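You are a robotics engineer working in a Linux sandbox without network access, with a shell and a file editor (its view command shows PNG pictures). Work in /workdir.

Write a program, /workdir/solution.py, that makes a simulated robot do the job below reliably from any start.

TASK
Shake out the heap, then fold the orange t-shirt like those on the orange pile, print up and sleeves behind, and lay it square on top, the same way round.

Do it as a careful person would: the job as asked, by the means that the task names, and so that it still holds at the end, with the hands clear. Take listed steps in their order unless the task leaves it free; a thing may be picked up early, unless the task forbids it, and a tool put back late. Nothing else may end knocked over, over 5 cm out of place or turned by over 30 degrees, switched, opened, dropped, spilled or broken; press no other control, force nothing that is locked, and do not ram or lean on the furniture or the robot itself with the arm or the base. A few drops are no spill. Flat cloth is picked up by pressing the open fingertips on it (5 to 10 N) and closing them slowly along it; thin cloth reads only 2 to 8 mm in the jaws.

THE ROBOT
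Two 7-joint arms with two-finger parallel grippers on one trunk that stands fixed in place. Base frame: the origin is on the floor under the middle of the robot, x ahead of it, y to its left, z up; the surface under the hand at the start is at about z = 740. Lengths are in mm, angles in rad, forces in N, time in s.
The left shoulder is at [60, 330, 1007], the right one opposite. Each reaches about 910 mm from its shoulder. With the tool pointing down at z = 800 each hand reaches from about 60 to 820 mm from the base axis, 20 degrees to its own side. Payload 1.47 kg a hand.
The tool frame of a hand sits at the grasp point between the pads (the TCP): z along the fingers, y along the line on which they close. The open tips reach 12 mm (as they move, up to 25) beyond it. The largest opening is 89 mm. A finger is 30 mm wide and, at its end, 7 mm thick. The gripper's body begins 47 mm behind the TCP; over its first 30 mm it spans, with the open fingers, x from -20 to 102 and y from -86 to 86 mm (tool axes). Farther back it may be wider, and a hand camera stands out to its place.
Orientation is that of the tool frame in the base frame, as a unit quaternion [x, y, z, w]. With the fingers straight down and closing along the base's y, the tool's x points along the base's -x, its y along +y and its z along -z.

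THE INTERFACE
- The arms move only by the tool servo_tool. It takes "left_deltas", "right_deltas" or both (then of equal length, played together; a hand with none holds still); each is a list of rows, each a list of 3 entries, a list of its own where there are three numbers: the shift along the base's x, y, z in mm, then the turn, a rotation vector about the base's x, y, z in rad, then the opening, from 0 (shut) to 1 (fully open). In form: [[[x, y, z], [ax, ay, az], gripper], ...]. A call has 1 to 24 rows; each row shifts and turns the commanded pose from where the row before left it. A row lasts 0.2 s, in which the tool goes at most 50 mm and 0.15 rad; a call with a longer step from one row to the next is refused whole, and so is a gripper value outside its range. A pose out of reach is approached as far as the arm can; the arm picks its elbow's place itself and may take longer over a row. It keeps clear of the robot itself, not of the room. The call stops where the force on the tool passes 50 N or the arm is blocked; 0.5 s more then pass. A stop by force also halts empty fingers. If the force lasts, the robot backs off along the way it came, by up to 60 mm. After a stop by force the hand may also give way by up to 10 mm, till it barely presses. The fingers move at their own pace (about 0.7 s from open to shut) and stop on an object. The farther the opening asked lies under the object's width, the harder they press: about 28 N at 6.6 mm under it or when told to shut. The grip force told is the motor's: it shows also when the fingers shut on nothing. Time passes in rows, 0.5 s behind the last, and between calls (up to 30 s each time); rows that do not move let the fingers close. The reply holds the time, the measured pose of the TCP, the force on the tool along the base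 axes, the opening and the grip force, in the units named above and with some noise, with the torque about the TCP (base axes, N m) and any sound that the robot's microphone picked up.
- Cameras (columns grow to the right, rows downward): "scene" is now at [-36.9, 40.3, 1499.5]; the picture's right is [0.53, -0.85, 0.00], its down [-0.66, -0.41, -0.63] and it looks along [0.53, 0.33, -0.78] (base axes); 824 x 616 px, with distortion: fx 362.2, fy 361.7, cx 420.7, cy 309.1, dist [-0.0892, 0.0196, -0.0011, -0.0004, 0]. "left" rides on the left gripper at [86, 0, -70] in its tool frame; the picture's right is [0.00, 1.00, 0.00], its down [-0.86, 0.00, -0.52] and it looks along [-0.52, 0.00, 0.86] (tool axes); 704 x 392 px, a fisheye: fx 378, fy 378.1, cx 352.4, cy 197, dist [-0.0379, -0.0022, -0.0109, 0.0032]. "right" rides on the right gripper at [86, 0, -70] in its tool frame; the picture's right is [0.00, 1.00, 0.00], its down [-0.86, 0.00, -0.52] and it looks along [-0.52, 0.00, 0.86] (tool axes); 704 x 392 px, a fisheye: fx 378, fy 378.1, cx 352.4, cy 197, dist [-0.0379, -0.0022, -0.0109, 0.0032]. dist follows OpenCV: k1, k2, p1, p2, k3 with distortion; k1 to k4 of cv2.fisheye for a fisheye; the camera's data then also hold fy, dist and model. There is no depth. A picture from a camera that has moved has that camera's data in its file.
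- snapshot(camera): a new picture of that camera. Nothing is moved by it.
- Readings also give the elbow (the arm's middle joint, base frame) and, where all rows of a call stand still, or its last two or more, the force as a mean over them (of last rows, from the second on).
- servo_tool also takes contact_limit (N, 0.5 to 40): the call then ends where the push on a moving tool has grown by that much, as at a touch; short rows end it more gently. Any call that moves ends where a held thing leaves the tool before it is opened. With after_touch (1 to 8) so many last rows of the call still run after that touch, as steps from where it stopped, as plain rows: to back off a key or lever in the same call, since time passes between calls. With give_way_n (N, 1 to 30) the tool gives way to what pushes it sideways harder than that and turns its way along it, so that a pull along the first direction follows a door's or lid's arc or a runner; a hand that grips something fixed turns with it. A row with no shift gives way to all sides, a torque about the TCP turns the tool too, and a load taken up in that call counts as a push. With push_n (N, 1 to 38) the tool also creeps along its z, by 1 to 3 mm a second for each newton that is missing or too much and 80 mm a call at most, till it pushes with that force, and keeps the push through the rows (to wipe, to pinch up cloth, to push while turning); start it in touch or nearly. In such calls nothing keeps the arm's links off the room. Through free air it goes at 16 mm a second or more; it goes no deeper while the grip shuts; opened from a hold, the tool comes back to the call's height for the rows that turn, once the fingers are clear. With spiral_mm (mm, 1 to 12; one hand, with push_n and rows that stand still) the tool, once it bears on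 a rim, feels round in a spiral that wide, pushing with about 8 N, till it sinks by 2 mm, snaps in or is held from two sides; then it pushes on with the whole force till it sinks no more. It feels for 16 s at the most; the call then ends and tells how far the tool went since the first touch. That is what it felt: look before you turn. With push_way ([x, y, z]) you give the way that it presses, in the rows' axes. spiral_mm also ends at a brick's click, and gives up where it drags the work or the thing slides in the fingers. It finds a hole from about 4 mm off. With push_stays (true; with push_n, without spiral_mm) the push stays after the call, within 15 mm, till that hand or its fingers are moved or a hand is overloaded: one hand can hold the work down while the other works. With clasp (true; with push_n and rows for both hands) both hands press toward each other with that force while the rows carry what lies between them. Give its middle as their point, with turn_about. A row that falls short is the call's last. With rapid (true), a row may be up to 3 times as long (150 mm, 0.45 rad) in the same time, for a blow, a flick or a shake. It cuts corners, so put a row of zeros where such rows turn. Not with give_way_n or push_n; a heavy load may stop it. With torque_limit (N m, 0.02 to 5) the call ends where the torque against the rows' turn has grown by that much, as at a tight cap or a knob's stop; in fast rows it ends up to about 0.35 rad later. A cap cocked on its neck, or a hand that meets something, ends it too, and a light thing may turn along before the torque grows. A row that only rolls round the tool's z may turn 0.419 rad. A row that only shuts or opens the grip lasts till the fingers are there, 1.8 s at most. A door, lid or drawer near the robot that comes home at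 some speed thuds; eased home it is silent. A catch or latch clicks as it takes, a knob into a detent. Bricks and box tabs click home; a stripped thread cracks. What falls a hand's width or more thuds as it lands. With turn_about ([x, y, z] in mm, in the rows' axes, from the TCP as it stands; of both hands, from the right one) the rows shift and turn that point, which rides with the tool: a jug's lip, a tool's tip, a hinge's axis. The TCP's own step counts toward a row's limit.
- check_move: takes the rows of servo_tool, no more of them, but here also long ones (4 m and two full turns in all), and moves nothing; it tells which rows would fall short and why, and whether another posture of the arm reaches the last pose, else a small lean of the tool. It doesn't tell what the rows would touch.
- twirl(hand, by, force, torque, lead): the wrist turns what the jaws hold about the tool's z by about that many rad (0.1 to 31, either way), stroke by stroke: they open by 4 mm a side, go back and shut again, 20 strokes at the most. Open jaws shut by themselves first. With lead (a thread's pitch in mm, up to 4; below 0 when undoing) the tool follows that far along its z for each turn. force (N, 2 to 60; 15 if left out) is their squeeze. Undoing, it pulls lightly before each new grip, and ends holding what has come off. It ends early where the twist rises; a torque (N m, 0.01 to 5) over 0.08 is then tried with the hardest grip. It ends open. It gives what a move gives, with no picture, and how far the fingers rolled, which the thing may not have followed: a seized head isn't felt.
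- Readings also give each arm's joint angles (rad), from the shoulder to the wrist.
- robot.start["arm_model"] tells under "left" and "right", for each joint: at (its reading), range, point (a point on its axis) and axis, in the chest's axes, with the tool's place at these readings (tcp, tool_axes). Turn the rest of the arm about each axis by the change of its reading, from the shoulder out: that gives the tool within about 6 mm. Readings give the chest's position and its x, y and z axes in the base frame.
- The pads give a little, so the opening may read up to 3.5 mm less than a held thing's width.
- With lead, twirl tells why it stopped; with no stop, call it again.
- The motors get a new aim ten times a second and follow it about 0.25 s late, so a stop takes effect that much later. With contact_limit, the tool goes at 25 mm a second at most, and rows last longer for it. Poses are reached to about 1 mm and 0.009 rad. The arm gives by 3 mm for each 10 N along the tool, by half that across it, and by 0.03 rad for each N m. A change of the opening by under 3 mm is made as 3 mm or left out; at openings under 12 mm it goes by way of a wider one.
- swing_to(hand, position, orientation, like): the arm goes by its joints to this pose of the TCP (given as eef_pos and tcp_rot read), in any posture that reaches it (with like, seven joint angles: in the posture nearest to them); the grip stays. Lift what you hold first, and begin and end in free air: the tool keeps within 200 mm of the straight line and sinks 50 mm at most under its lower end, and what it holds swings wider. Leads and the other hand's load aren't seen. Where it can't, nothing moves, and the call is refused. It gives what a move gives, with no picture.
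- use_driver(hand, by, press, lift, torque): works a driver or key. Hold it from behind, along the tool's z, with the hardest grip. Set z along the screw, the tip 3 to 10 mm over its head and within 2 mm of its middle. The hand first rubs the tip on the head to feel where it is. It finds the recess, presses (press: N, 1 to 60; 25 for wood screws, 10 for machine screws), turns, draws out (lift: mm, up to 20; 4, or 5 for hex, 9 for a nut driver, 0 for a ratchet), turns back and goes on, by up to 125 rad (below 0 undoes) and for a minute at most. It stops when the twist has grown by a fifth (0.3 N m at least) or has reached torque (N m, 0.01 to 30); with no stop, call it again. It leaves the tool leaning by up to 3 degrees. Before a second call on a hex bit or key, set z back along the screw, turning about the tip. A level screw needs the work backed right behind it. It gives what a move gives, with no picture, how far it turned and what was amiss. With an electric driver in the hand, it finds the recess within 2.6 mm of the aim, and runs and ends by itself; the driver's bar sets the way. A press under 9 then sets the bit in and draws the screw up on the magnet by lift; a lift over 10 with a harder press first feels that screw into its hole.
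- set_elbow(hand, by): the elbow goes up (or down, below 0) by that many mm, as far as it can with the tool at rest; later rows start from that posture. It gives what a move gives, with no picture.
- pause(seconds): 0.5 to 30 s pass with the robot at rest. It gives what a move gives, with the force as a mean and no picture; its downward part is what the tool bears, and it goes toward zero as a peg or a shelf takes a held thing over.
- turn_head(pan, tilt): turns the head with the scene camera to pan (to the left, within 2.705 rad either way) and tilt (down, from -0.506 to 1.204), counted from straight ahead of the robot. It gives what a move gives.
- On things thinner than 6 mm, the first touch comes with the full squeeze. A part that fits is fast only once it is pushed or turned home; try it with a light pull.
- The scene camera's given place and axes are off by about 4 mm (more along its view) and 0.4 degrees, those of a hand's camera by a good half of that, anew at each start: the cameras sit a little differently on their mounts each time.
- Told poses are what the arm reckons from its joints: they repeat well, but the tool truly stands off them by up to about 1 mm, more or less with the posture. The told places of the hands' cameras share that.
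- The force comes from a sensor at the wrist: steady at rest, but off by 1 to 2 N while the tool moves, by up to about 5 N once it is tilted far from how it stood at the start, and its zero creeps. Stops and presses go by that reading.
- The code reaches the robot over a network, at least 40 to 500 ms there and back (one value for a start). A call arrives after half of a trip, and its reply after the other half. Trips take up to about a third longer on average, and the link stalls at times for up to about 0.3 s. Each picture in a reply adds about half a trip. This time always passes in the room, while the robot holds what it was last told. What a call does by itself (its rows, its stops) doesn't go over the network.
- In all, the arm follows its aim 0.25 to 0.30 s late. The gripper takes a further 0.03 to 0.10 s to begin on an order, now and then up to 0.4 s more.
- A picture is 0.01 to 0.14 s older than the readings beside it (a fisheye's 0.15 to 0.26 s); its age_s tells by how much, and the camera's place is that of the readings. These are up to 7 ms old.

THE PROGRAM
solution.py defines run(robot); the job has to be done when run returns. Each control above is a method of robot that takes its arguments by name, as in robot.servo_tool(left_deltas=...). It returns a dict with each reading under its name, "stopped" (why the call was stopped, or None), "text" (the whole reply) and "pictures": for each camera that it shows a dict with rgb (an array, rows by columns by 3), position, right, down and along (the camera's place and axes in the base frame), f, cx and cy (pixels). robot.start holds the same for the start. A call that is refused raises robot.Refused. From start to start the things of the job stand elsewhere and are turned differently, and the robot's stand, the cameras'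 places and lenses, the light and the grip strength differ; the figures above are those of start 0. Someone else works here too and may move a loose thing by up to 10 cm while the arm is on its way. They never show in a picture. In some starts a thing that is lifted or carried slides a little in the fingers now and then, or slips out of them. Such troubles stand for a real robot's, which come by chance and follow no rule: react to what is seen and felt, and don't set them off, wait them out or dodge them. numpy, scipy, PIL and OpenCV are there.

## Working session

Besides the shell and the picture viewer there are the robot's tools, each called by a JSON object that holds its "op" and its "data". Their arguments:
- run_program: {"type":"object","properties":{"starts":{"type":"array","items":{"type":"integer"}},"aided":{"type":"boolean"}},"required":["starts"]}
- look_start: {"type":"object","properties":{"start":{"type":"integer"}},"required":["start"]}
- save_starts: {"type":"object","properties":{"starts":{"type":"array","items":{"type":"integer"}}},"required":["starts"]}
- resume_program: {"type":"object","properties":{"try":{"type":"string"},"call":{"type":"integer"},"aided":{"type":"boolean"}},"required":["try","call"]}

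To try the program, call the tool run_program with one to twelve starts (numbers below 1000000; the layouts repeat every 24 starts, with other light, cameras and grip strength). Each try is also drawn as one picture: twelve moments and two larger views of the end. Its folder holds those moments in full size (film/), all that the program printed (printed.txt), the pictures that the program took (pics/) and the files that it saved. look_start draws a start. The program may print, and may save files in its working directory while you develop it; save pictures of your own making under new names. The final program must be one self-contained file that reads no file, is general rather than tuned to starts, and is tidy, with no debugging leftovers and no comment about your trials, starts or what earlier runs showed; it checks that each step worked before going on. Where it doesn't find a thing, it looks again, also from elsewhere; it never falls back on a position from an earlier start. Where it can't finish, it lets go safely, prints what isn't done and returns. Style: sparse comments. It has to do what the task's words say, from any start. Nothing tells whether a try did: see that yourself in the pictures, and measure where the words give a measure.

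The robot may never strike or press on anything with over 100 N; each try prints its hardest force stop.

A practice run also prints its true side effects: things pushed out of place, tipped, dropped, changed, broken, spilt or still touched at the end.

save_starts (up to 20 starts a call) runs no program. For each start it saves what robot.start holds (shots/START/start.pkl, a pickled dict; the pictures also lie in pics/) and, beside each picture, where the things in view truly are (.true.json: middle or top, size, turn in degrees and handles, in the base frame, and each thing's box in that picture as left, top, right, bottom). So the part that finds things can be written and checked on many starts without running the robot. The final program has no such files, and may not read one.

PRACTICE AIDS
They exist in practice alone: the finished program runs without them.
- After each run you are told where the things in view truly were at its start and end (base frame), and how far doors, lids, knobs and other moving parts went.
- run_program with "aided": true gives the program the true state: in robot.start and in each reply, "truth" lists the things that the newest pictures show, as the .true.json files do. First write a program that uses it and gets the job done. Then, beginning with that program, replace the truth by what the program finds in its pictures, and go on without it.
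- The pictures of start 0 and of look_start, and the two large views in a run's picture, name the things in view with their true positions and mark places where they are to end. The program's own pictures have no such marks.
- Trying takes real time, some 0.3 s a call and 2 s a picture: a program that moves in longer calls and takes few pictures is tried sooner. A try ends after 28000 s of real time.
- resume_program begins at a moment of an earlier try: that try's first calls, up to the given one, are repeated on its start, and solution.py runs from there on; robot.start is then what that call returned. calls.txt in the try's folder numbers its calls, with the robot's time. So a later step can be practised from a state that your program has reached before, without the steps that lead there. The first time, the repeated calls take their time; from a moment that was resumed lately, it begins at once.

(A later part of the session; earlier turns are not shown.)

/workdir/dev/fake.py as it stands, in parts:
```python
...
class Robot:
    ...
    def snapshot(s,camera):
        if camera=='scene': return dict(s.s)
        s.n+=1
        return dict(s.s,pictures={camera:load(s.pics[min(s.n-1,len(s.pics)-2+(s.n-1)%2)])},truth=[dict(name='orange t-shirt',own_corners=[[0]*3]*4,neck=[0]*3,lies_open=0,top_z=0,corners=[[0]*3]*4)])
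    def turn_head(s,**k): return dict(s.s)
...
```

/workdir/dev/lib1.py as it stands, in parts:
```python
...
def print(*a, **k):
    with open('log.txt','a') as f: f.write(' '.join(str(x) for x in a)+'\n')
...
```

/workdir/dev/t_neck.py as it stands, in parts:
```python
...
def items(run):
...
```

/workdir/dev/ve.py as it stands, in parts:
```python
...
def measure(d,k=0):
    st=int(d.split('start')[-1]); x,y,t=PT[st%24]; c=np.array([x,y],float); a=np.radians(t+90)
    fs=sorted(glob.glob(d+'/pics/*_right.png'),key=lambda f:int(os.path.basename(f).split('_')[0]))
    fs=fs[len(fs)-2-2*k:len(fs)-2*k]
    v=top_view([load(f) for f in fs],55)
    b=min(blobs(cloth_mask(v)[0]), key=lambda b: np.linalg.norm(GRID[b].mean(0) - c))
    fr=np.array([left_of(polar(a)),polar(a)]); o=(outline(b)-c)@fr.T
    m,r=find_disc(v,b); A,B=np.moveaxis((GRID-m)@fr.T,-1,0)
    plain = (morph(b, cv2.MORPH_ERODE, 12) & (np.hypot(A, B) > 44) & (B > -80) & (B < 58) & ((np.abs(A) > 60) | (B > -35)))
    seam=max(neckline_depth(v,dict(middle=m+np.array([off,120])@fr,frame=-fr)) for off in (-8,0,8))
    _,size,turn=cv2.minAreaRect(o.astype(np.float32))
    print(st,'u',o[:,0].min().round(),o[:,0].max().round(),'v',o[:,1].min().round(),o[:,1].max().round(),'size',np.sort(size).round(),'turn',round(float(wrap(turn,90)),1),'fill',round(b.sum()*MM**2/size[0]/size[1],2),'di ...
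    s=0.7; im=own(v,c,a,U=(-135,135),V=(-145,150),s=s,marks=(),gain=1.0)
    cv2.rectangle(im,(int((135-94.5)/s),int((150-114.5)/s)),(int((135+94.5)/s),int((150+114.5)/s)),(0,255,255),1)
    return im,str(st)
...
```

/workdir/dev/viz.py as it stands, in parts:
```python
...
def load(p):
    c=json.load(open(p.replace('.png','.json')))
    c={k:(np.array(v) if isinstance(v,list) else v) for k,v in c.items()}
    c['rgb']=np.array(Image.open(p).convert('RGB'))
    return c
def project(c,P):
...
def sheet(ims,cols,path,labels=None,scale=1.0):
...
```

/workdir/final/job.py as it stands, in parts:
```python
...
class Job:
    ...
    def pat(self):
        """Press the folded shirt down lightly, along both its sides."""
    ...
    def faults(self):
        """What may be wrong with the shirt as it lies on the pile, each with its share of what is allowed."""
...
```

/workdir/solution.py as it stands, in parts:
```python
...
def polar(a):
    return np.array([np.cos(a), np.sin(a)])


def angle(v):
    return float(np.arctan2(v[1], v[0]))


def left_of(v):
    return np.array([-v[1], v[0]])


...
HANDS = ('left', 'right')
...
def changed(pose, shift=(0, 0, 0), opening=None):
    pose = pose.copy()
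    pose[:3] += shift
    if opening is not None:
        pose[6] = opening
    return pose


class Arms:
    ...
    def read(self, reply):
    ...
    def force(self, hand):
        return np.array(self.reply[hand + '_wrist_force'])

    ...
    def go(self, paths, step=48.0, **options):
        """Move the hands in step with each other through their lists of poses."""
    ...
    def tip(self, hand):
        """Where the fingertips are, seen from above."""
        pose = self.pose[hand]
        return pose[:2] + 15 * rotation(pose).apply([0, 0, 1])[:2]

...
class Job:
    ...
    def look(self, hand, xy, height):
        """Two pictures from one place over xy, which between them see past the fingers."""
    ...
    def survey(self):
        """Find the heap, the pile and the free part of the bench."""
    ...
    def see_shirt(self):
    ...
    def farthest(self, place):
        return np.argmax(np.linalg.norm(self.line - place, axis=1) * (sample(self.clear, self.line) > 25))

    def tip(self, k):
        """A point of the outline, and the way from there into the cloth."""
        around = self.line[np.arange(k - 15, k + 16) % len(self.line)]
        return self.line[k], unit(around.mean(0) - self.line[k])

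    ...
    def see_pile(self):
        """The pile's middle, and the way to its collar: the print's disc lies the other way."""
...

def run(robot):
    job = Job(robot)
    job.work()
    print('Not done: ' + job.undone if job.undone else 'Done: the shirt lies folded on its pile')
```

View /tmp/v.png

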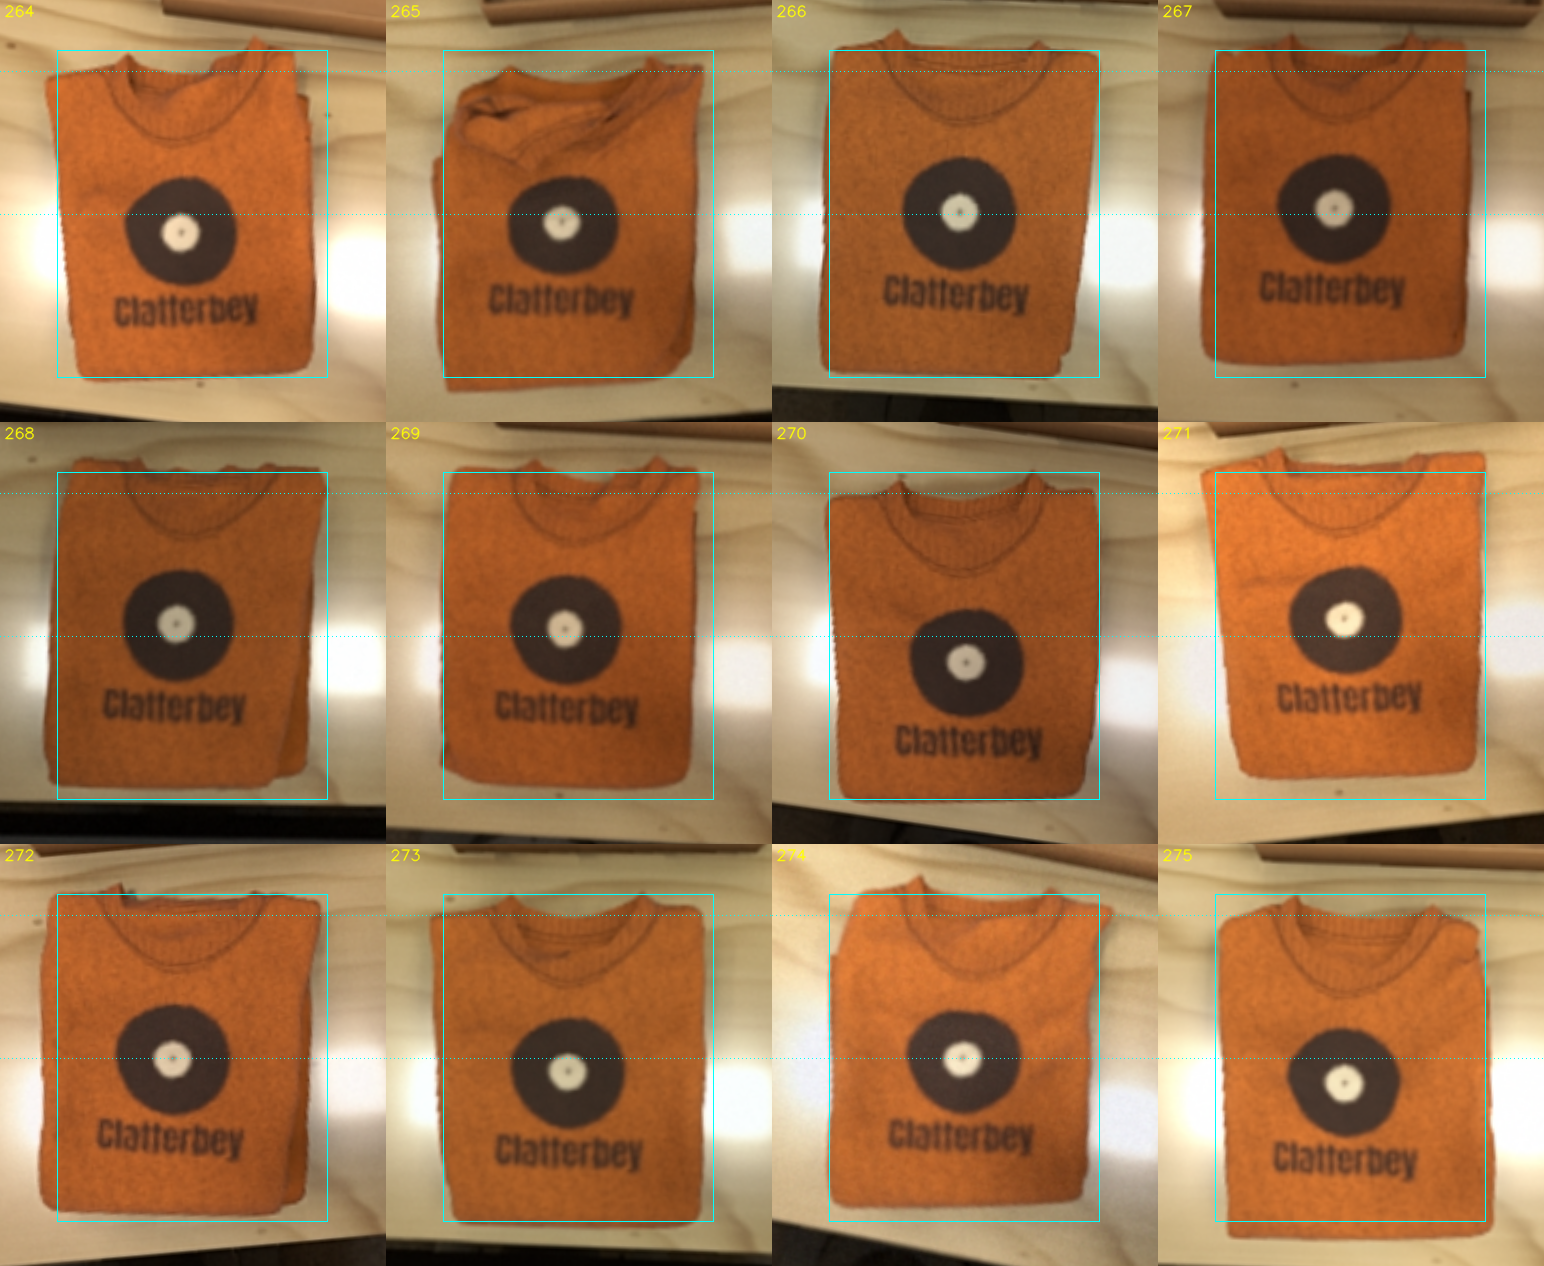

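View /workdir/runs/024_start265/film.png

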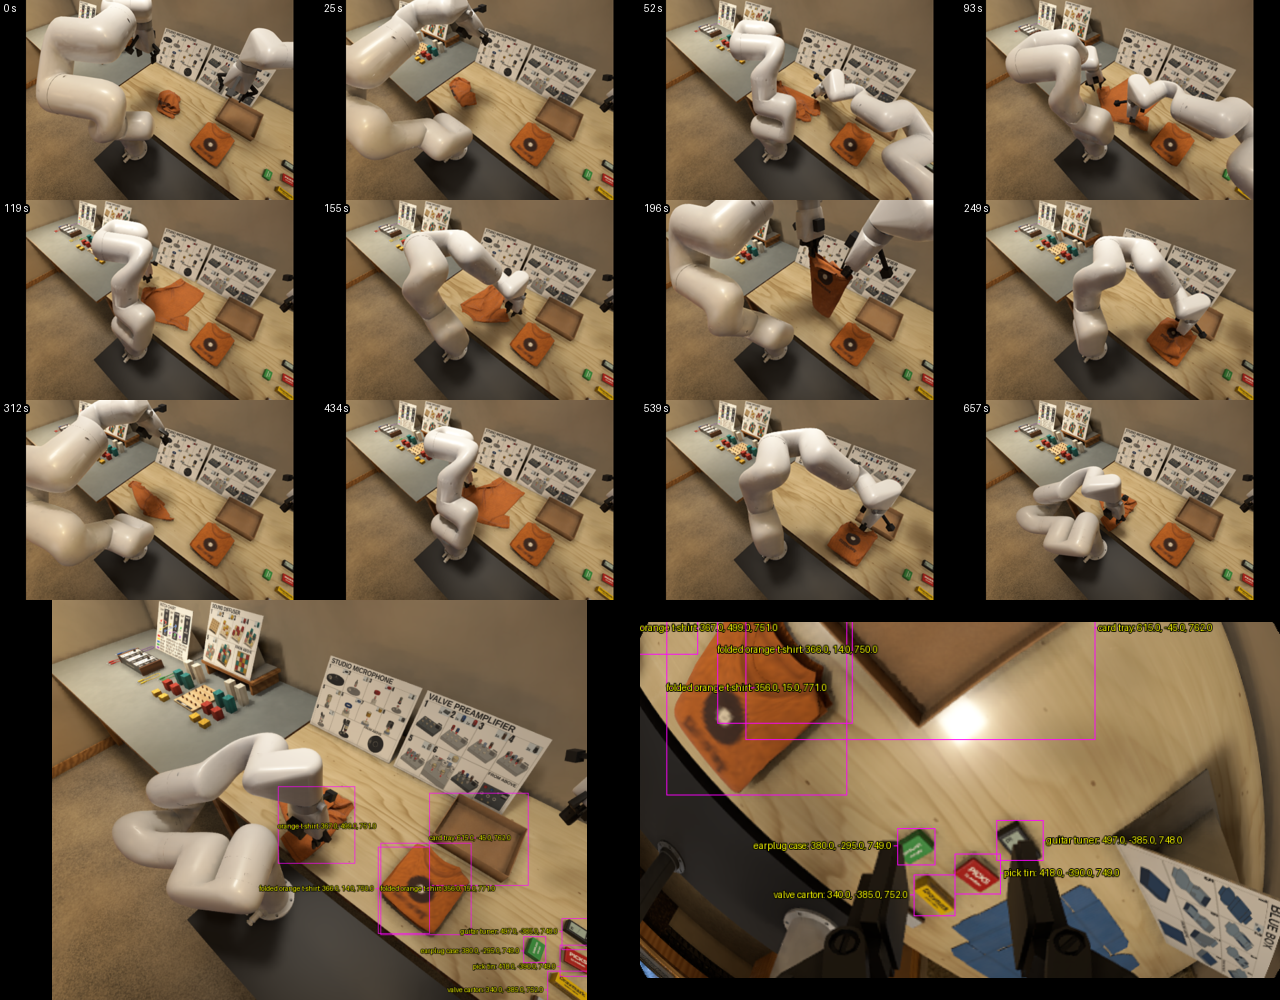

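```bash
cd /workdir/dev; cat > t_265.py <<'E'
from viz import *
g={}; exec(open('/workdir/solution.py').read(),g)
np.set_printoptions(suppress=True,precision=2)
fs=sorted(glob.glob('/workdir/runs/024_start265/pics/*_left.png'),key=lambda f:int(os.path.basename(f).split('_')[0]))
class R: start=pickle.load(open('/workdir/shots/0/start.pkl','rb'))
j=g['Job'](R()); j.look=lambda *a:[load(f) for f in fs[1:3]]; j.survey(); print(j.near,j.far,j.right,j.left)
j.look=lambda *a:[load(f) for f in fs[-2:]]; j.see_shirt()
j.held_at=np.array([j.near + 210, min(j.left - 30, j.right + 600)])
k=j.farthest(j.held_at); xy,way=j.tip(k); print(xy,way)
p=g['pinch_pose']('left',xy+(44*.45-6)*way,g['angle'](way),.45); print(p.tolist())
Image.fromarray(np.clip(j.view,0,255).astype(np.uint8).transpose(1,0,2)[::-1,::-1]).save('/tmp/v.png')
E
python3 t_265.py
```

```text
198.0 732.0 117.0 789.0
[188.52 341.9 ] [0.57 0.82]
[196.4285295101396, 353.2136794421524, 764.0, -0.61027472177053, 0.0, -0.0, 0.45]
```

View /tmp/v.png

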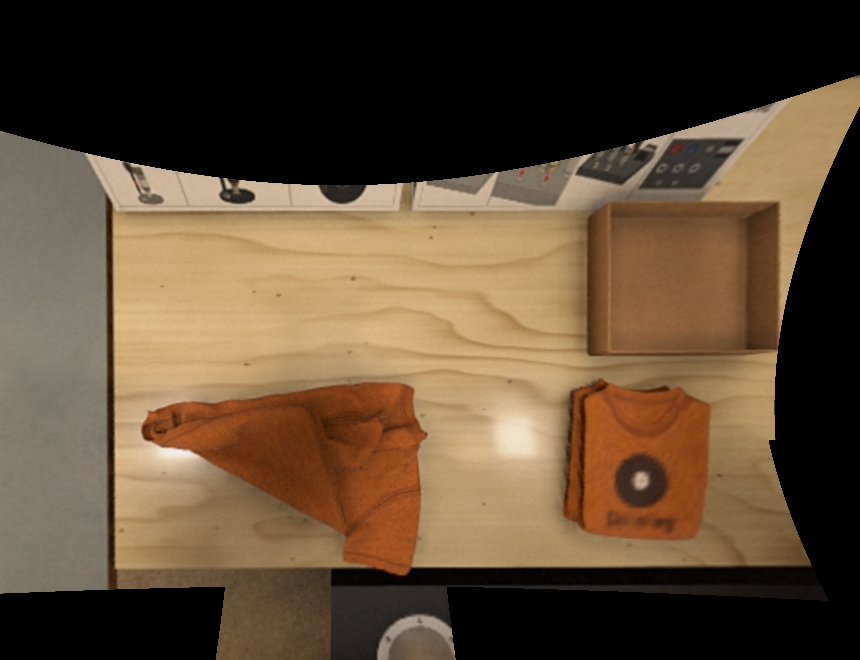

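```bash
cd /workdir/final; cp /workdir/solution.py solution_024.py; python3 - <<'E'
s=open('/workdir/final/solution_024.py').read()
s=s[:s.index('def run(robot):')]+'''
def run(robot):
    np.set_printoptions(suppress=True, precision=2)
    job = Job(robot); arms = job.arms
    job.look('left', job.centre, 560)
    for y, heading in ((353, -0.61), (330, 0.0), (330, 1.2), (260, -0.6)):
        for x in (196, 215, 235, 255):
            pose = np.array([x, y, 770.0, heading, 0, 0, 0.45])
            a = arms.go({'left': changed(pose, (0, 0, 64))}, step=90, rapid=True)
            b = arms.go({'left': pose}, contact_limit=9)
            print(x, y, heading, round(a), round(b), arms.pose['left'], arms.reply['stopped'], arms.reply['text'][:160].replace('\\n', ' ') if b > 5 else '')
            arms.go({'left': changed(pose, (20, 0, 100))}, step=90, rapid=True)
            if b < 5: break
'''
open('/workdir/solution.py','w').write(s)
E
```

```text
(no output)
```

{"op": "run_program", "data": {"starts": [265], "aided": true}}

```text
start 265: the program ran to its end; ended at 59 s after 40 calls; force stops 0; side effects: none; picture: runs/025_start265/film.png
truly, at the start (base frame, mm): orange t-shirt middle [419.0, 384.0, 772.0], its own corners (two of the hem, then the upper outer ends) [[422.0, 322.0, 742.0], [421.0, 371.0, 741.0], [515.0, 416.0, 741.0], [348.0, 337.0, 741.0]], the middle of its top edge [440.0, 473.0, 744.0], 20% lying open; folded orange t-shirt middle [356.0, 15.0, 771.0], turned -94.0 degrees; folded orange t-shirt middle [366.0, 14.0, 750.0], turned -97.0 degrees; card tray middle [615.0, -45.0, 762.0], turned -90.0 degrees; preamp leaflet middle [824.0, 130.0, 873.0], turned -90.0 degrees
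truly, at the end (base frame, mm): orange t-shirt middle [419.0, 384.0, 772.0], its own corners (two of the hem, then the upper outer ends) [[422.0, 322.0, 742.0], [421.0, 371.0, 741.0], [515.0, 416.0, 741.0], [348.0, 337.0, 741.0]], the middle of its top edge [440.0, 473.0, 744.0], 20% lying open; folded orange t-shirt middle [356.0, 15.0, 771.0], turned -94.0 degrees; folded orange t-shirt middle [366.0, 14.0, 750.0], turned -97.0 degrees; earplug case middle [380.0, -295.0, 749.0], turned -2.0 degrees; card tray middle [615.0, -45.0, 762.0], turned -90.0 degrees; guitar tuner middle [497.0, -385.0, 748.0], turned -93.0 degrees; pick tin middle [418.0, -390.0, 749.0], turned -85.0 degrees; valve carton middle [340.0, -385.0, 752.0], turned -94.0 degrees; harmonica middle [265.0, -375.0, 749.0], turned -87.0 degrees
196 353 -0.61 4 66 [198.5  353.6  835.5   -0.61  -0.01   0.     0.45] None time: 8.4 left_eef_pos: [198.5, 353.6, 835.5] left_tcp_rot: [0.953, -0.302, -0.006, 0.0] left_wrist_force: [0.0, -0.1, 0.1] left_wrist_torque: [0.02, 0.0, 0.0] 
215 353 -0.61 0 43 [216.   353.5  813.    -0.61  -0.    -0.01   0.45] None time: 11.9 left_eef_pos: [216.0, 353.5, 813.0] left_tcp_rot: [0.953, -0.301, -0.001, 0.003] left_wrist_force: [-0.1, -0.3, 0.1] left_wrist_torque: [0.04, -0.01,
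235 353 -0.61 0 1 [234.5  353.   770.1   -0.61   0.    -0.     0.45] None 
196 330 0.0 7 66 [203.2  332.3  835.7   -0.06  -0.    -0.01   0.45] None time: 20.6 left_eef_pos: [203.2, 332.3, 835.7] left_tcp_rot: [1.0, -0.03, 0.0, 0.004] left_wrist_force: [0.0, -0.1, 0.0] left_wrist_torque: [0.01, -0.01, 0.0] l
215 330 0.0 1 47 [215.9  329.5  817.2   -0.    -0.    -0.01   0.45] None time: 23.9 left_eef_pos: [215.9, 329.5, 817.2] left_tcp_rot: [1.0, -0.001, -0.001, 0.003] left_wrist_force: [0.0, -0.1, 0.3] left_wrist_torque: [0.0, 0.0, 0.0] 
235 330 0.0 1 1 [236.   330.2  770.8    0.     0.     0.     0.45] None 
196 330 1.2 7 66 [203.2  329.9  835.7    1.09  -0.     0.     0.45] None time: 34.4 left_eef_pos: [203.2, 329.9, 835.7] left_tcp_rot: [0.855, 0.519, 0.0, -0.001] left_wrist_force: [0.2, 0.1, -0.1] left_wrist_torque: [-0.01, 0.02, 0.0
215 330 1.2 1 47 [216.   330.3  817.4    1.2    0.     0.     0.45] None time: 37.8 left_eef_pos: [216.0, 330.3, 817.4] left_tcp_rot: [0.825, 0.565, 0.001, -0.001] left_wrist_force: [0.0, -0.1, 0.1] left_wrist_torque: [0.01, -0.01, 0
235 330 1.2 1 1 [235.9  329.8  769.8    1.2    0.    -0.     0.45] None 
196 260 -0.6 1 49 [197.   259.3  818.6   -0.6    0.     0.01   0.45] None time: 47.4 left_eef_pos: [197.0, 259.3, 818.6] left_tcp_rot: [0.956, -0.295, -0.001, -0.004] left_wrist_force: [0.3, -0.4, -0.1] left_wrist_torque: [0.05, 0.03,
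215 260 -0.6 1 12 [217.1  259.3  781.7   -0.6    0.     0.     0.45] None time: 52.2 left_eef_pos: [217.1, 259.3, 781.7] left_tcp_rot: [0.955, -0.296, 0.001, -0.001] left_wrist_force: [0.4, -0.7, 0.1] left_wrist_torque: [0.09, 0.03, 0
235 260 -0.6 1 1 [234.4  259.7  770.5   -0.61   0.    -0.     0.45] None
```

```bash
cp /workdir/final/solution_024.py /workdir/solution.py; cd /workdir/dev; cat > vrej.py <<'E'
from ve import *
R=[]
for d in sys.argv[1:]:
    d='/workdir/runs/'+d.replace(':','_start')
    n=(len(glob.glob(d+'/pics/*_right.png'))-1)//2
    for k in range(n-2,-1,-2):
        im,l=measure(d,k); R.append((im,f'{l} try {(n-k)//2}'))
sheet([r[0] for r in R],5,'/tmp/v.png',[r[1] for r in R],0.85)
E
python3 vrej.py 023:283 023:286 024:265 024:269
```

```text
283 u -83.0 103.0 v -118.0 117.0 size [186. 235.] turn -0.1 fill 0.93 disc [ 13. -11.] round 0.87 wr 0.056 seam 0.101
283 u -90.0 95.0 v -105.0 127.0 size [184. 232.] turn 0.2 fill 0.9 disc [ 1. 11.] round 0.98 wr 0.029 seam 0.093
286 u -93.0 96.0 v -110.0 137.0 size [184. 244.] turn -4.7 fill 0.9 disc [-1.  2.] round 0.97 wr 0.030 seam 0.088
286 u -97.0 106.0 v -114.0 120.0 size [202. 231.] turn -2.6 fill 0.95 disc [5. 3.] round 0.96 wr 0.026 seam 0.078
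265 u -90.0 118.0 v -105.0 137.0 size [204. 242.] turn 3.6 fill 0.87 disc [27. 19.] round 0.84 wr 0.036 seam 0.053
265 u -85.0 101.0 v -123.0 108.0 size [188. 228.] turn -1.5 fill 0.89 disc [11. -7.] round 0.87 wr 0.052 seam 0.031
269 u -83.0 103.0 v -101.0 168.0 size [183. 267.] turn 3.0 fill 0.87 disc [10. 40.] round 0.94 wr 0.036 seam 0.020
269 u -92.0 111.0 v -101.0 140.0 size [192. 237.] turn 5.1 fill 0.9 disc [21. 26.] round 0.91 wr 0.048 seam 0.013
269 u -93.0 114.0 v -101.0 139.0 size [195. 235.] turn 4.8 fill 0.91 disc [18. 20.] round 0.98 wr 0.029 seam 0.017
269 u -83.0 96.0 v -105.0 123.0 size [176. 230.] turn 1.6 fill 0.94 disc [9. 5.] round 0.98 wr 0.023 seam 0.072
```

View /tmp/v.png

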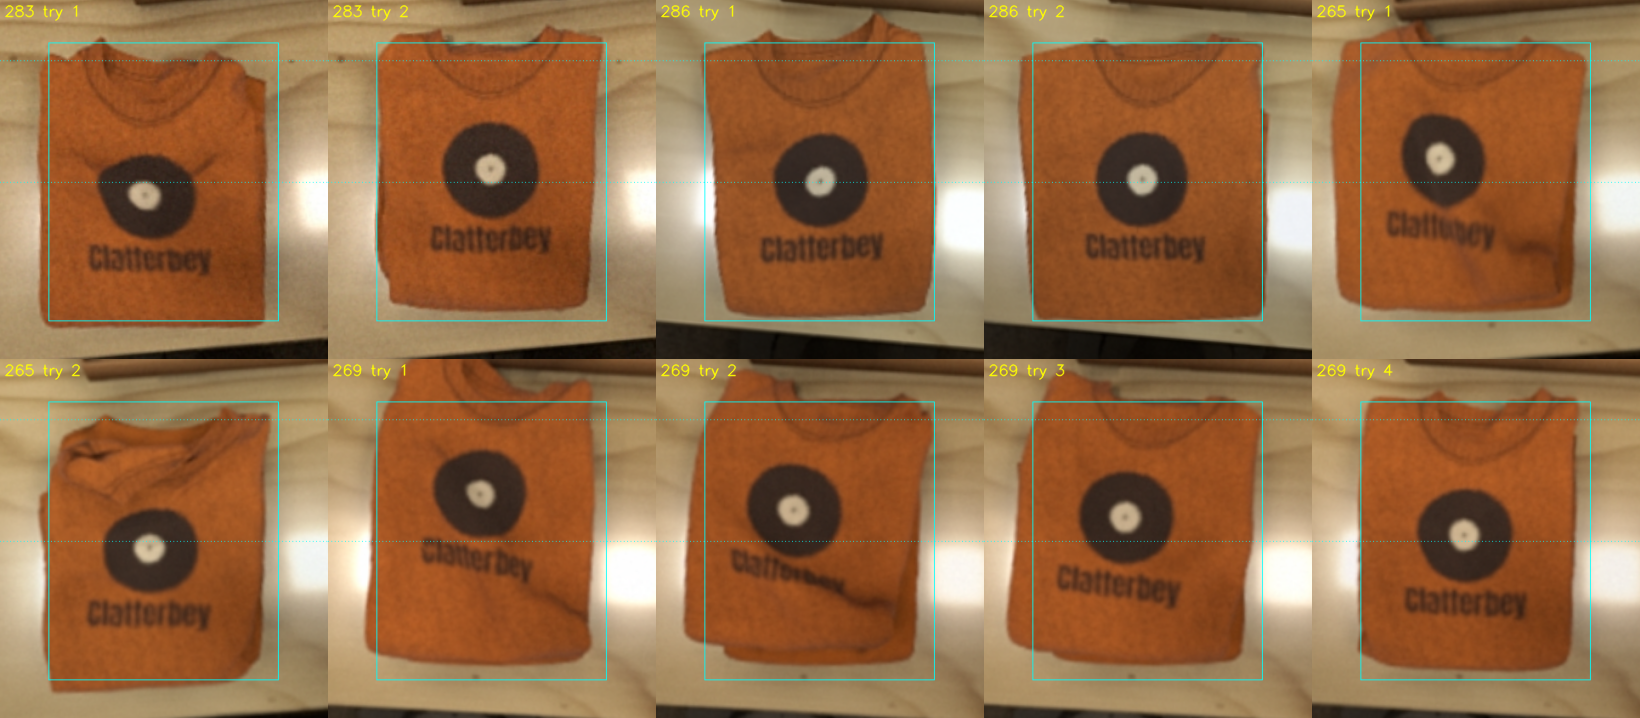

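```bash
cd /workdir/runs; sed -n '60,135p' 024_start269/calls.txt | tr '\n' ';'; echo; ls 024_start269/pics/*right.png | head; echo; sed -n '75,125p' 024_start265/calls.txt | tr '\n' ';'; ls 024_start265/pics/*right.png | head -5; grep -ho "'sopen': [0-9.]*" 01*/log.txt | sort | uniq -c
```

```text
60 124.5 s servo_tool;61 126.3 s servo_tool;62 126.5 s snapshot;63 127.8 s servo_tool;64 128.0 s snapshot;65 130.4 s servo_tool;66 133.8 s servo_tool;67 135.9 s servo_tool;68 138.0 s servo_tool;69 140.2 s servo_tool;70 142.0 s servo_tool;71 142.2 s snapshot;72 143.6 s servo_tool;73 143.8 s snapshot;74 146.2 s servo_tool;75 149.5 s servo_tool;76 151.6 s servo_tool;77 155.3 s servo_tool;78 157.4 s servo_tool;79 159.2 s servo_tool;80 159.4 s snapshot;81 160.7 s servo_tool;82 160.9 s snapshot;83 163.1 s servo_tool;84 163.3 s snapshot;85 164.7 s servo_tool;86 164.9 s snapshot;87 167.2 s servo_tool;88 170.6 s servo_tool;89 172.7 s servo_tool;90 176.6 s servo_tool;91 179.3 s servo_tool;92 182.1 s servo_tool;93 183.9 s servo_tool;94 187.0 s servo_tool;95 189.6 s servo_tool;96 190.9 s servo_tool;97 194.3 s servo_tool;98 195.5 s servo_tool;99 196.7 s servo_tool;100 200.1 s servo_tool;101 201.2 s servo_tool;102 203.2 s servo_tool;103 206.3 s servo_tool;104 207.4 s servo_tool;105 208.6 s servo_tool;106 212.0 s servo_tool;107 212.2 s snapshot;108 213.5 s servo_tool;109 213.7 s snapshot;110 217.5 s servo_tool;111 220.4 s servo_tool;112 224.5 s servo_tool;113 232.7 s servo_tool;114 236.5 s servo_tool;115 239.1 s servo_tool;116 243.6 s servo_tool;117 245.6 s servo_tool;118 248.3 s servo_tool;119 248.5 s snapshot;120 250.7 s servo_tool;121 250.9 s snapshot;122 253.0 s servo_tool;123 256.4 s servo_tool;124 258.6 s servo_tool;125 260.9 s servo_tool;126 263.4 s servo_tool;127 267.9 s servo_tool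;128 269.9 s servo_tool;129 272.6 s servo_tool;130 272.8 s snapshot;131 274.3 s servo_tool;132 274.5 s snapshot;133 276.8 s servo_tool;134 280.1 s servo_tool;135 282.2 s servo_tool;
024_start269/pics/000_right.png
024_start269/pics/107_right.png
024_start269/pics/109_right.png
024_start269/pics/134_right.png
024_start269/pics/136_right.png
024_start269/pics/308_right.png
024_start269/pics/310_right.png
024_start269/pics/332_right.png
024_start269/pics/334_right.png
024_start269/pics/432_right.png

75 158.8 s servo_tool;76 160.9 s servo_tool;77 164.7 s servo_tool;78 166.8 s servo_tool;79 168.6 s servo_tool;80 168.8 s snapshot;81 170.1 s servo_tool;82 170.4 s snapshot;83 172.7 s servo_tool;84 172.9 s snapshot;85 174.2 s servo_tool;86 174.4 s snapshot;87 177.5 s servo_tool;88 181.7 s servo_tool;89 183.8 s servo_tool;90 185.8 s servo_tool;91 186.7 s servo_tool;92 190.0 s servo_tool;93 192.2 s servo_tool;94 196.1 s servo_tool;95 198.8 s servo_tool;96 201.4 s servo_tool;97 203.2 s servo_tool;98 206.4 s servo_tool;99 208.9 s servo_tool;100 210.2 s servo_tool;101 213.6 s servo_tool;102 214.8 s servo_tool;103 215.9 s servo_tool;104 219.4 s servo_tool;105 220.6 s servo_tool;106 221.7 s servo_tool;107 224.8 s servo_tool;108 226.0 s servo_tool;109 227.2 s servo_tool;110 229.8 s servo_tool;111 230.1 s snapshot;112 231.3 s servo_tool;113 231.6 s snapshot;114 235.7 s servo_tool;115 237.8 s servo_tool;116 241.1 s servo_tool;117 249.5 s servo_tool;118 253.2 s servo_tool;119 255.6 s servo_tool;120 260.2 s servo_tool;121 262.2 s servo_tool;122 264.9 s servo_tool;123 265.2 s snapshot;124 266.5 s servo_tool;125 266.7 s snapshot;024_start265/pics/000_right.png
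024_start265/pics/107_right.png
024_start265/pics/110_right.png
024_start265/pics/139_right.png
024_start265/pics/141_right.png
     51 'sopen': 0.25
     21 'sopen': 0.32
```

```bash
cd /workdir/dev; cat > res_head.py <<'E'
import glob, json, os
from PIL import Image
np.set_printoptions(suppress=True, precision=2, linewidth=200)
START = int(os.getcwd().split('start')[-1].split('_')[0])
def load(p):
    c = {k: (np.array(v) if isinstance(v, list) else v) for k, v in json.load(open(p[:-3] + 'json')).items()}
    c['rgb'] = np.array(Image.open(p).convert('RGB')); return c
def restore(robot, run, k=0):
    job = Job(robot); d = f'/workdir/runs/{run}_start{START}/pics/'
    key = lambda f: int(os.path.basename(f).split('_')[0])
    L, R = (sorted(glob.glob(d + f'*_{h}.png'), key=key) for h in HANDS)
    job.look = lambda *a: [load(p) for p in L[1:3]]; job.survey()
    job.look = lambda *a: [load(p) for p in R[1 + 4 * k:3 + 4 * k]]; job.see_pile(); del job.look
    return job
def show(job, tag):
    r = job.robot.snapshot(camera='scene'); fr = np.array([left_of(job.pile_way), job.pile_way])
    for t in r.get('truth') or []:
        if t['name'] == 'orange t-shirt':
            print(tag, 'corners', ((np.array(t['corners'])[:, :2] - job.pile) @ fr.T).round().astype(int).tolist(), 'neck', (fr @ (t['neck'][:2] - job.pile)).round(), t['neck'][2], 'top', t['top_z'])
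    for h in HANDS:
        print('   ', h, fr @ (job.arms.tip(h) - job.pile), job.arms.pose[h][2:], job.arms.reply[h + '_gripper_width'], job.arms.force(h))
E
cat > mkres.sh <<'E'
#!/bin/bash
cd /workdir/dev; (sed '/^def run(robot):/,$d' ${BASE:-/workdir/final/solution_024.py}; cat res_head.py -) > /workdir/solution.py; python3 -m py_compile /workdir/solution.py
E
chmod +x mkres.sh; ./mkres.sh <<'E'
def run(robot):
    job = restore(robot, '024'); arms = job.arms
    for h in HANDS: arms.pose[h][6] = 0
    robot.turn_head(pan=-0.1, tilt=0.95)
    way = polar(angle(job.pile_way) + 0.025)
    show(job, 'before')
    base = {h: arms.pose[h].copy() for h in HANDS}
    for part in (((2, 0, 0.25), (4, 3, 0.25)), ((35, 2, 0.25),), ((66, 2, 0.25),), ((86, 90, 0.4),)):
        arms.go({h: [changed(base[h], (*(a * way), up), o) for a, up, o in part] for h in HANDS}, step=30)
        show(job, str(part[-1]))
        for h in HANDS: robot.snapshot(camera=h)
E
```

```text
(no output)
```

{"op": "resume_program", "data": {"try": "024_start269", "call": 94, "aided": true}}

```text
start 269: the program ran to its end; ended at 198 s after 18 calls; force stops 0; side effects: none; picture: runs/026_start269/film.png
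truly, at the start (base frame, mm): orange t-shirt middle [569.0, 334.0, 772.0], its own corners (two of the hem, then the upper outer ends) [[572.0, 272.0, 742.0], [571.0, 321.0, 741.0], [665.0, 366.0, 741.0], [498.0, 287.0, 741.0]], the middle of its top edge [590.0, 423.0, 744.0], 20% lying open; folded orange t-shirt middle [504.0, -46.0, 771.0], turned -87.0 degrees; folded orange t-shirt middle [515.0, -41.0, 750.0], turned -90.0 degrees
truly, at the end (base frame, mm): orange t-shirt middle [521.0, -38.0, 794.0], its own corners (two of the hem, then the upper outer ends) [[549.0, -15.0, 788.0], [558.0, -73.0, 786.0], [552.0, 0.0, 790.0], [573.0, -74.0, 790.0]], the middle of its top edge [650.0, -60.0, 767.0], 31% lying open; card tray middle [765.0, -95.0, 762.0], turned -90.0 degrees; folded orange t-shirt middle [504.0, -46.0, 771.0], turned -87.0 degrees; folded orange t-shirt middle [515.0, -41.0, 750.0], turned -90.0 degrees; earplug case middle [530.0, -345.0, 749.0], turned -2.0 degrees; preamp leaflet middle [974.0, 80.0, 873.0], turned -90.0 degrees; guitar tuner middle [647.0, -435.0, 748.0], turned -93.0 degrees; pick tin middle [568.0, -440.0, 749.0], turned -85.0 degrees; valve carton middle [490.0, -435.0, 752.0], turned -94.0 degrees; harmonica middle [415.0, -425.0, 749.0], turned -87.0 degrees
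truly, parts that move: blue box inner wall turns from 90 (shut) to 0 (open) degrees: -0 at the start, -0 to -0 on the way, -0 at the end
before corners [[94, -112], [-92, -107], [-91, 63], [91, 58]] neck [-18.  23.] 810.0 top 823.0
    left [71.71 50.58] [825.6    1.51   0.01  -0.2    0.  ] 7.8 [-1.7 -2.3  2.8]
    right [-69.35  54.94] [824.8   -1.39  -0.01   0.22   0.  ] 6.3 [-1.2  1.8  2.6]
(4, 3, 0.25) corners [[94, -113], [-92, -109], [-85, 67], [86, 63]] neck [-18.  20.] 809.0 top 825.0
    left [73.27 54.15] [826.7    1.51   0.01  -0.2    0.25] 21.5 [-0.8 -0.4 -0.1]
    right [-70.86  58.3 ] [827.3   -1.39  -0.01   0.22   0.25] 22.9 [-0.2  0.   0.3]
(35, 2, 0.25) corners [[95, -103], [-89, -100], [-88, 91], [85, 93]] neck [-19.  47.] 811.0 top 823.0
    left [72.7  85.73] [827.5    1.51   0.01  -0.2    0.25] 21.8 [-0.9 -0.3 -0.1]
    right [-67.96  90.16] [826.8   -1.39  -0.01   0.22   0.25] 22.9 [0.  0.  0.2]
(66, 2, 0.25) corners [[95, -88], [-87, -83], [-92, 107], [85, 123]] neck [-18.  78.] 814.0 top 840.0
    left [ 72.38 116.15] [828.2    1.51   0.01  -0.2    0.25] 21.8 [-1.3 -0.4 -0.2]
    right [-67.24 121.24] [827.2   -1.39  -0.01   0.22   0.25] 22.6 [-0.2  0.   0.1]
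(86, 90, 0.4) corners [[95, -89], [-87, -84], [-91, 132], [67, 147]] neck [-24. 143.] 767.0 top 839.0
    left [ 74.66 136.6 ] [915.6    1.51   0.01  -0.19   0.4 ] 35.1 [-0.6 -0.1  0. ]
    right [-67.14 140.7 ] [914.2   -1.39  -0.     0.22   0.4 ] 35.5 [ 0.1 -0.1  0. ]
```

```bash
cd /workdir/dev; cat > vres.py <<'E'
import sys
from viz import *
d=glob.glob(f'/workdir/runs/{sys.argv[1]}_start*')[0]; key=lambda f:int(os.path.basename(f).split('_')[0])
c=np.array([float(a) for a in sys.argv[2].split(',')]+[800])
ims=[]
for f in sorted(glob.glob(d+'/pics/*_scene.png'),key=key)[1:]:
    p=load(f); u,v=project(p,c).astype(int); ims.append(cv2.resize(p['rgb'][max(0,v-90):v+70,u-95:u+95],None,fx=2,fy=2,interpolation=cv2.INTER_CUBIC))
sheet(ims,5,'/tmp/v.png')
H=[f for f in sorted(glob.glob(d+'/pics/*_left.png')+glob.glob(d+'/pics/*_right.png'),key=key) if key(f)>0]
if H: sheet(H,2,'/tmp/v2.png',[os.path.basename(f) for f in H])
E
python3 vres.py 026 530,-46; ls ../runs/026_start269/pics/*.png
```

```text
../runs/026_start269/pics/122_scene.png
../runs/026_start269/pics/124_scene.png
../runs/026_start269/pics/125_left.png
../runs/026_start269/pics/126_right.png
../runs/026_start269/pics/128_scene.png
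../runs/026_start269/pics/129_left.png
../runs/026_start269/pics/130_right.png
../runs/026_start269/pics/132_scene.png
../runs/026_start269/pics/133_left.png
../runs/026_start269/pics/134_right.png
../runs/026_start269/pics/136_scene.png
../runs/026_start269/pics/137_left.png
../runs/026_start269/pics/138_right.png
```

View /tmp/v.png

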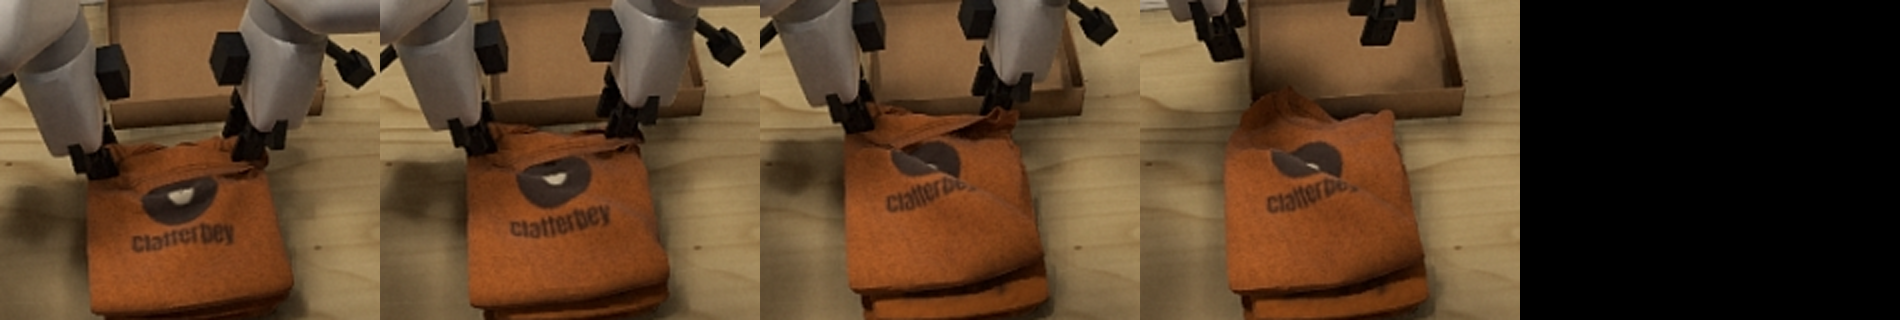

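View /tmp/v2.png

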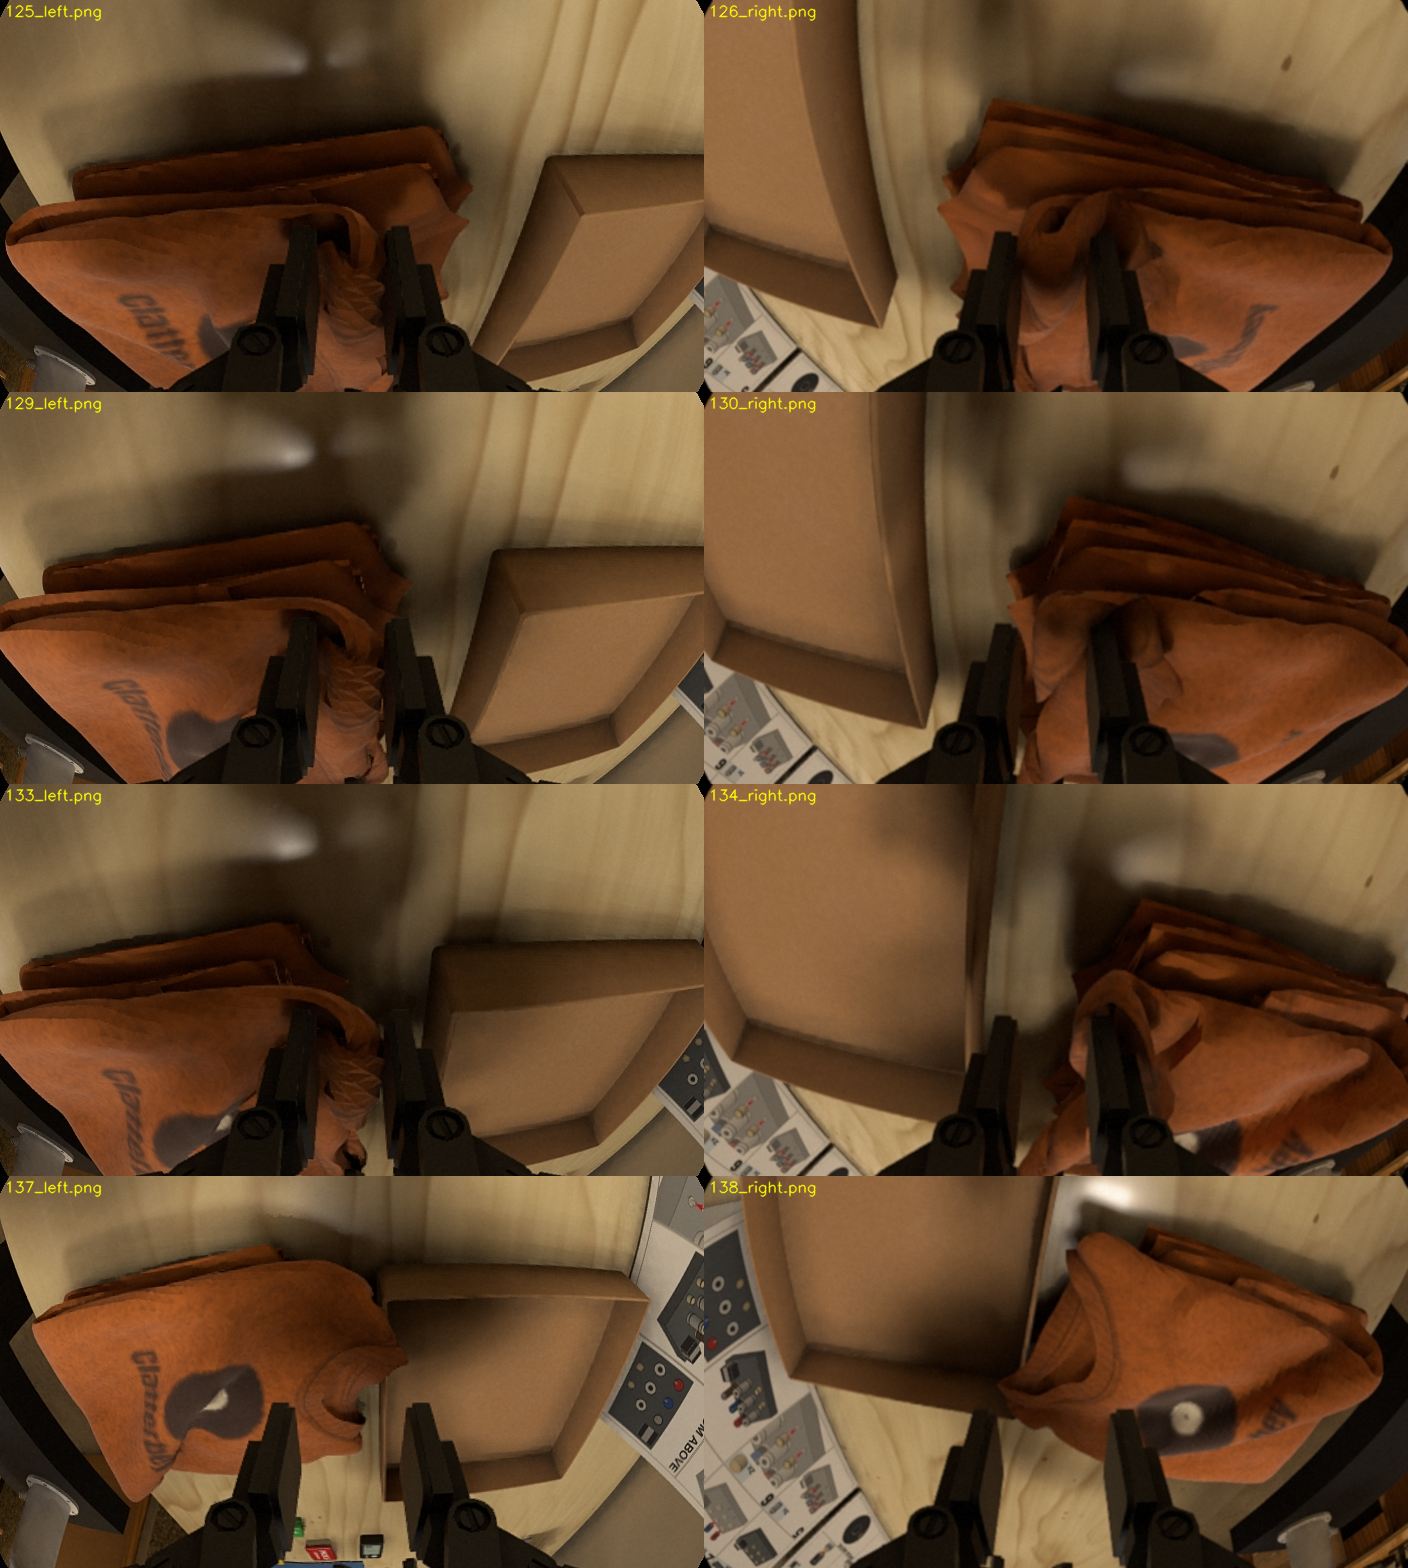

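```bash
cd /workdir/dev; cat > rel.sh <<'X'
#!/bin/bash
# rel.sh RUN ATTEMPT "rows of (near finger along, up, opening)" [pat]
cd /workdir/dev; ./mkres.sh <<E
def run(robot):
    job = restore(robot, '$1', $2); arms = job.arms
    for h in HANDS: arms.pose[h][6] = 0
    way = polar(angle(job.pile_way) + 0.025)
    arms.go({h: [changed(p, (*((a + 44.5 * (o - 0.25)) * way), up), o) for a, up, o in $3] for h, p in arms.pose.items()}, step=30)
    robot.turn_head(pan=-0.1, tilt=0.95)
    show(job, 'after')
    if '$4':
        job.pat(); print({k: round(float(v), 2) for k, v in job.faults().items()}); show(job, 'patted')
E
X
chmod +x rel.sh; ./rel.sh 024 0 "((2,0,.3),(3,2,.6),(4,3,.6),(66,2,.6),(86,90,.6))"
```

```text
(no output)
```

{"op": "resume_program", "data": {"try": "024_start269", "call": 94, "aided": true}}

```text
start 269: the program ran to its end; ended at 192 s after 3 calls; force stops 0; side effects: none; picture: runs/027_start269/film.png
truly, at the start (base frame, mm): orange t-shirt middle [569.0, 334.0, 772.0], its own corners (two of the hem, then the upper outer ends) [[572.0, 272.0, 742.0], [571.0, 321.0, 741.0], [665.0, 366.0, 741.0], [498.0, 287.0, 741.0]], the middle of its top edge [590.0, 423.0, 744.0], 20% lying open; folded orange t-shirt middle [504.0, -46.0, 771.0], turned -87.0 degrees; folded orange t-shirt middle [515.0, -41.0, 750.0], turned -90.0 degrees
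truly, at the end (base frame, mm): orange t-shirt middle [499.0, -41.0, 793.0], its own corners (two of the hem, then the upper outer ends) [[549.0, -15.0, 788.0], [557.0, -74.0, 786.0], [543.0, 0.0, 791.0], [557.0, -81.0, 794.0]], the middle of its top edge [623.0, -50.0, 771.0], 30% lying open; card tray middle [765.0, -95.0, 762.0], turned -90.0 degrees; folded orange t-shirt middle [504.0, -46.0, 771.0], turned -87.0 degrees; folded orange t-shirt middle [515.0, -41.0, 750.0], turned -90.0 degrees; earplug case middle [530.0, -345.0, 749.0], turned -2.0 degrees; preamp leaflet middle [974.0, 80.0, 873.0], turned -90.0 degrees; guitar tuner middle [647.0, -435.0, 748.0], turned -93.0 degrees; pick tin middle [568.0, -440.0, 749.0], turned -85.0 degrees; valve carton middle [490.0, -435.0, 752.0], turned -94.0 degrees; harmonica middle [415.0, -425.0, 749.0], turned -87.0 degrees
truly, parts that move: blue box inner wall turns from 90 (shut) to 0 (open) degrees: -0 at the start, -0 to -0 on the way, -0 at the end
after corners [[94, -113], [-92, -110], [-85, 125], [72, 115]] neck [-13. 117.] 771.0 top 813.0
    left [ 75.83 150.94] [913.4    1.51   0.01  -0.2    0.6 ] 53.6 [-0.6 -0.1 -0.4]
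    right [-67.23 155.82] [913.9   -1.39  -0.01   0.22   0.6 ] 52.9 [-0.1 -0.2 -0.3]
```

```bash
cd /workdir/dev; ./rel.sh 024 0 "((2,0,.3),(3,5,.6),(4,10,.6),(66,10,.6),(86,90,.6))"
```

```text
(no output)
```

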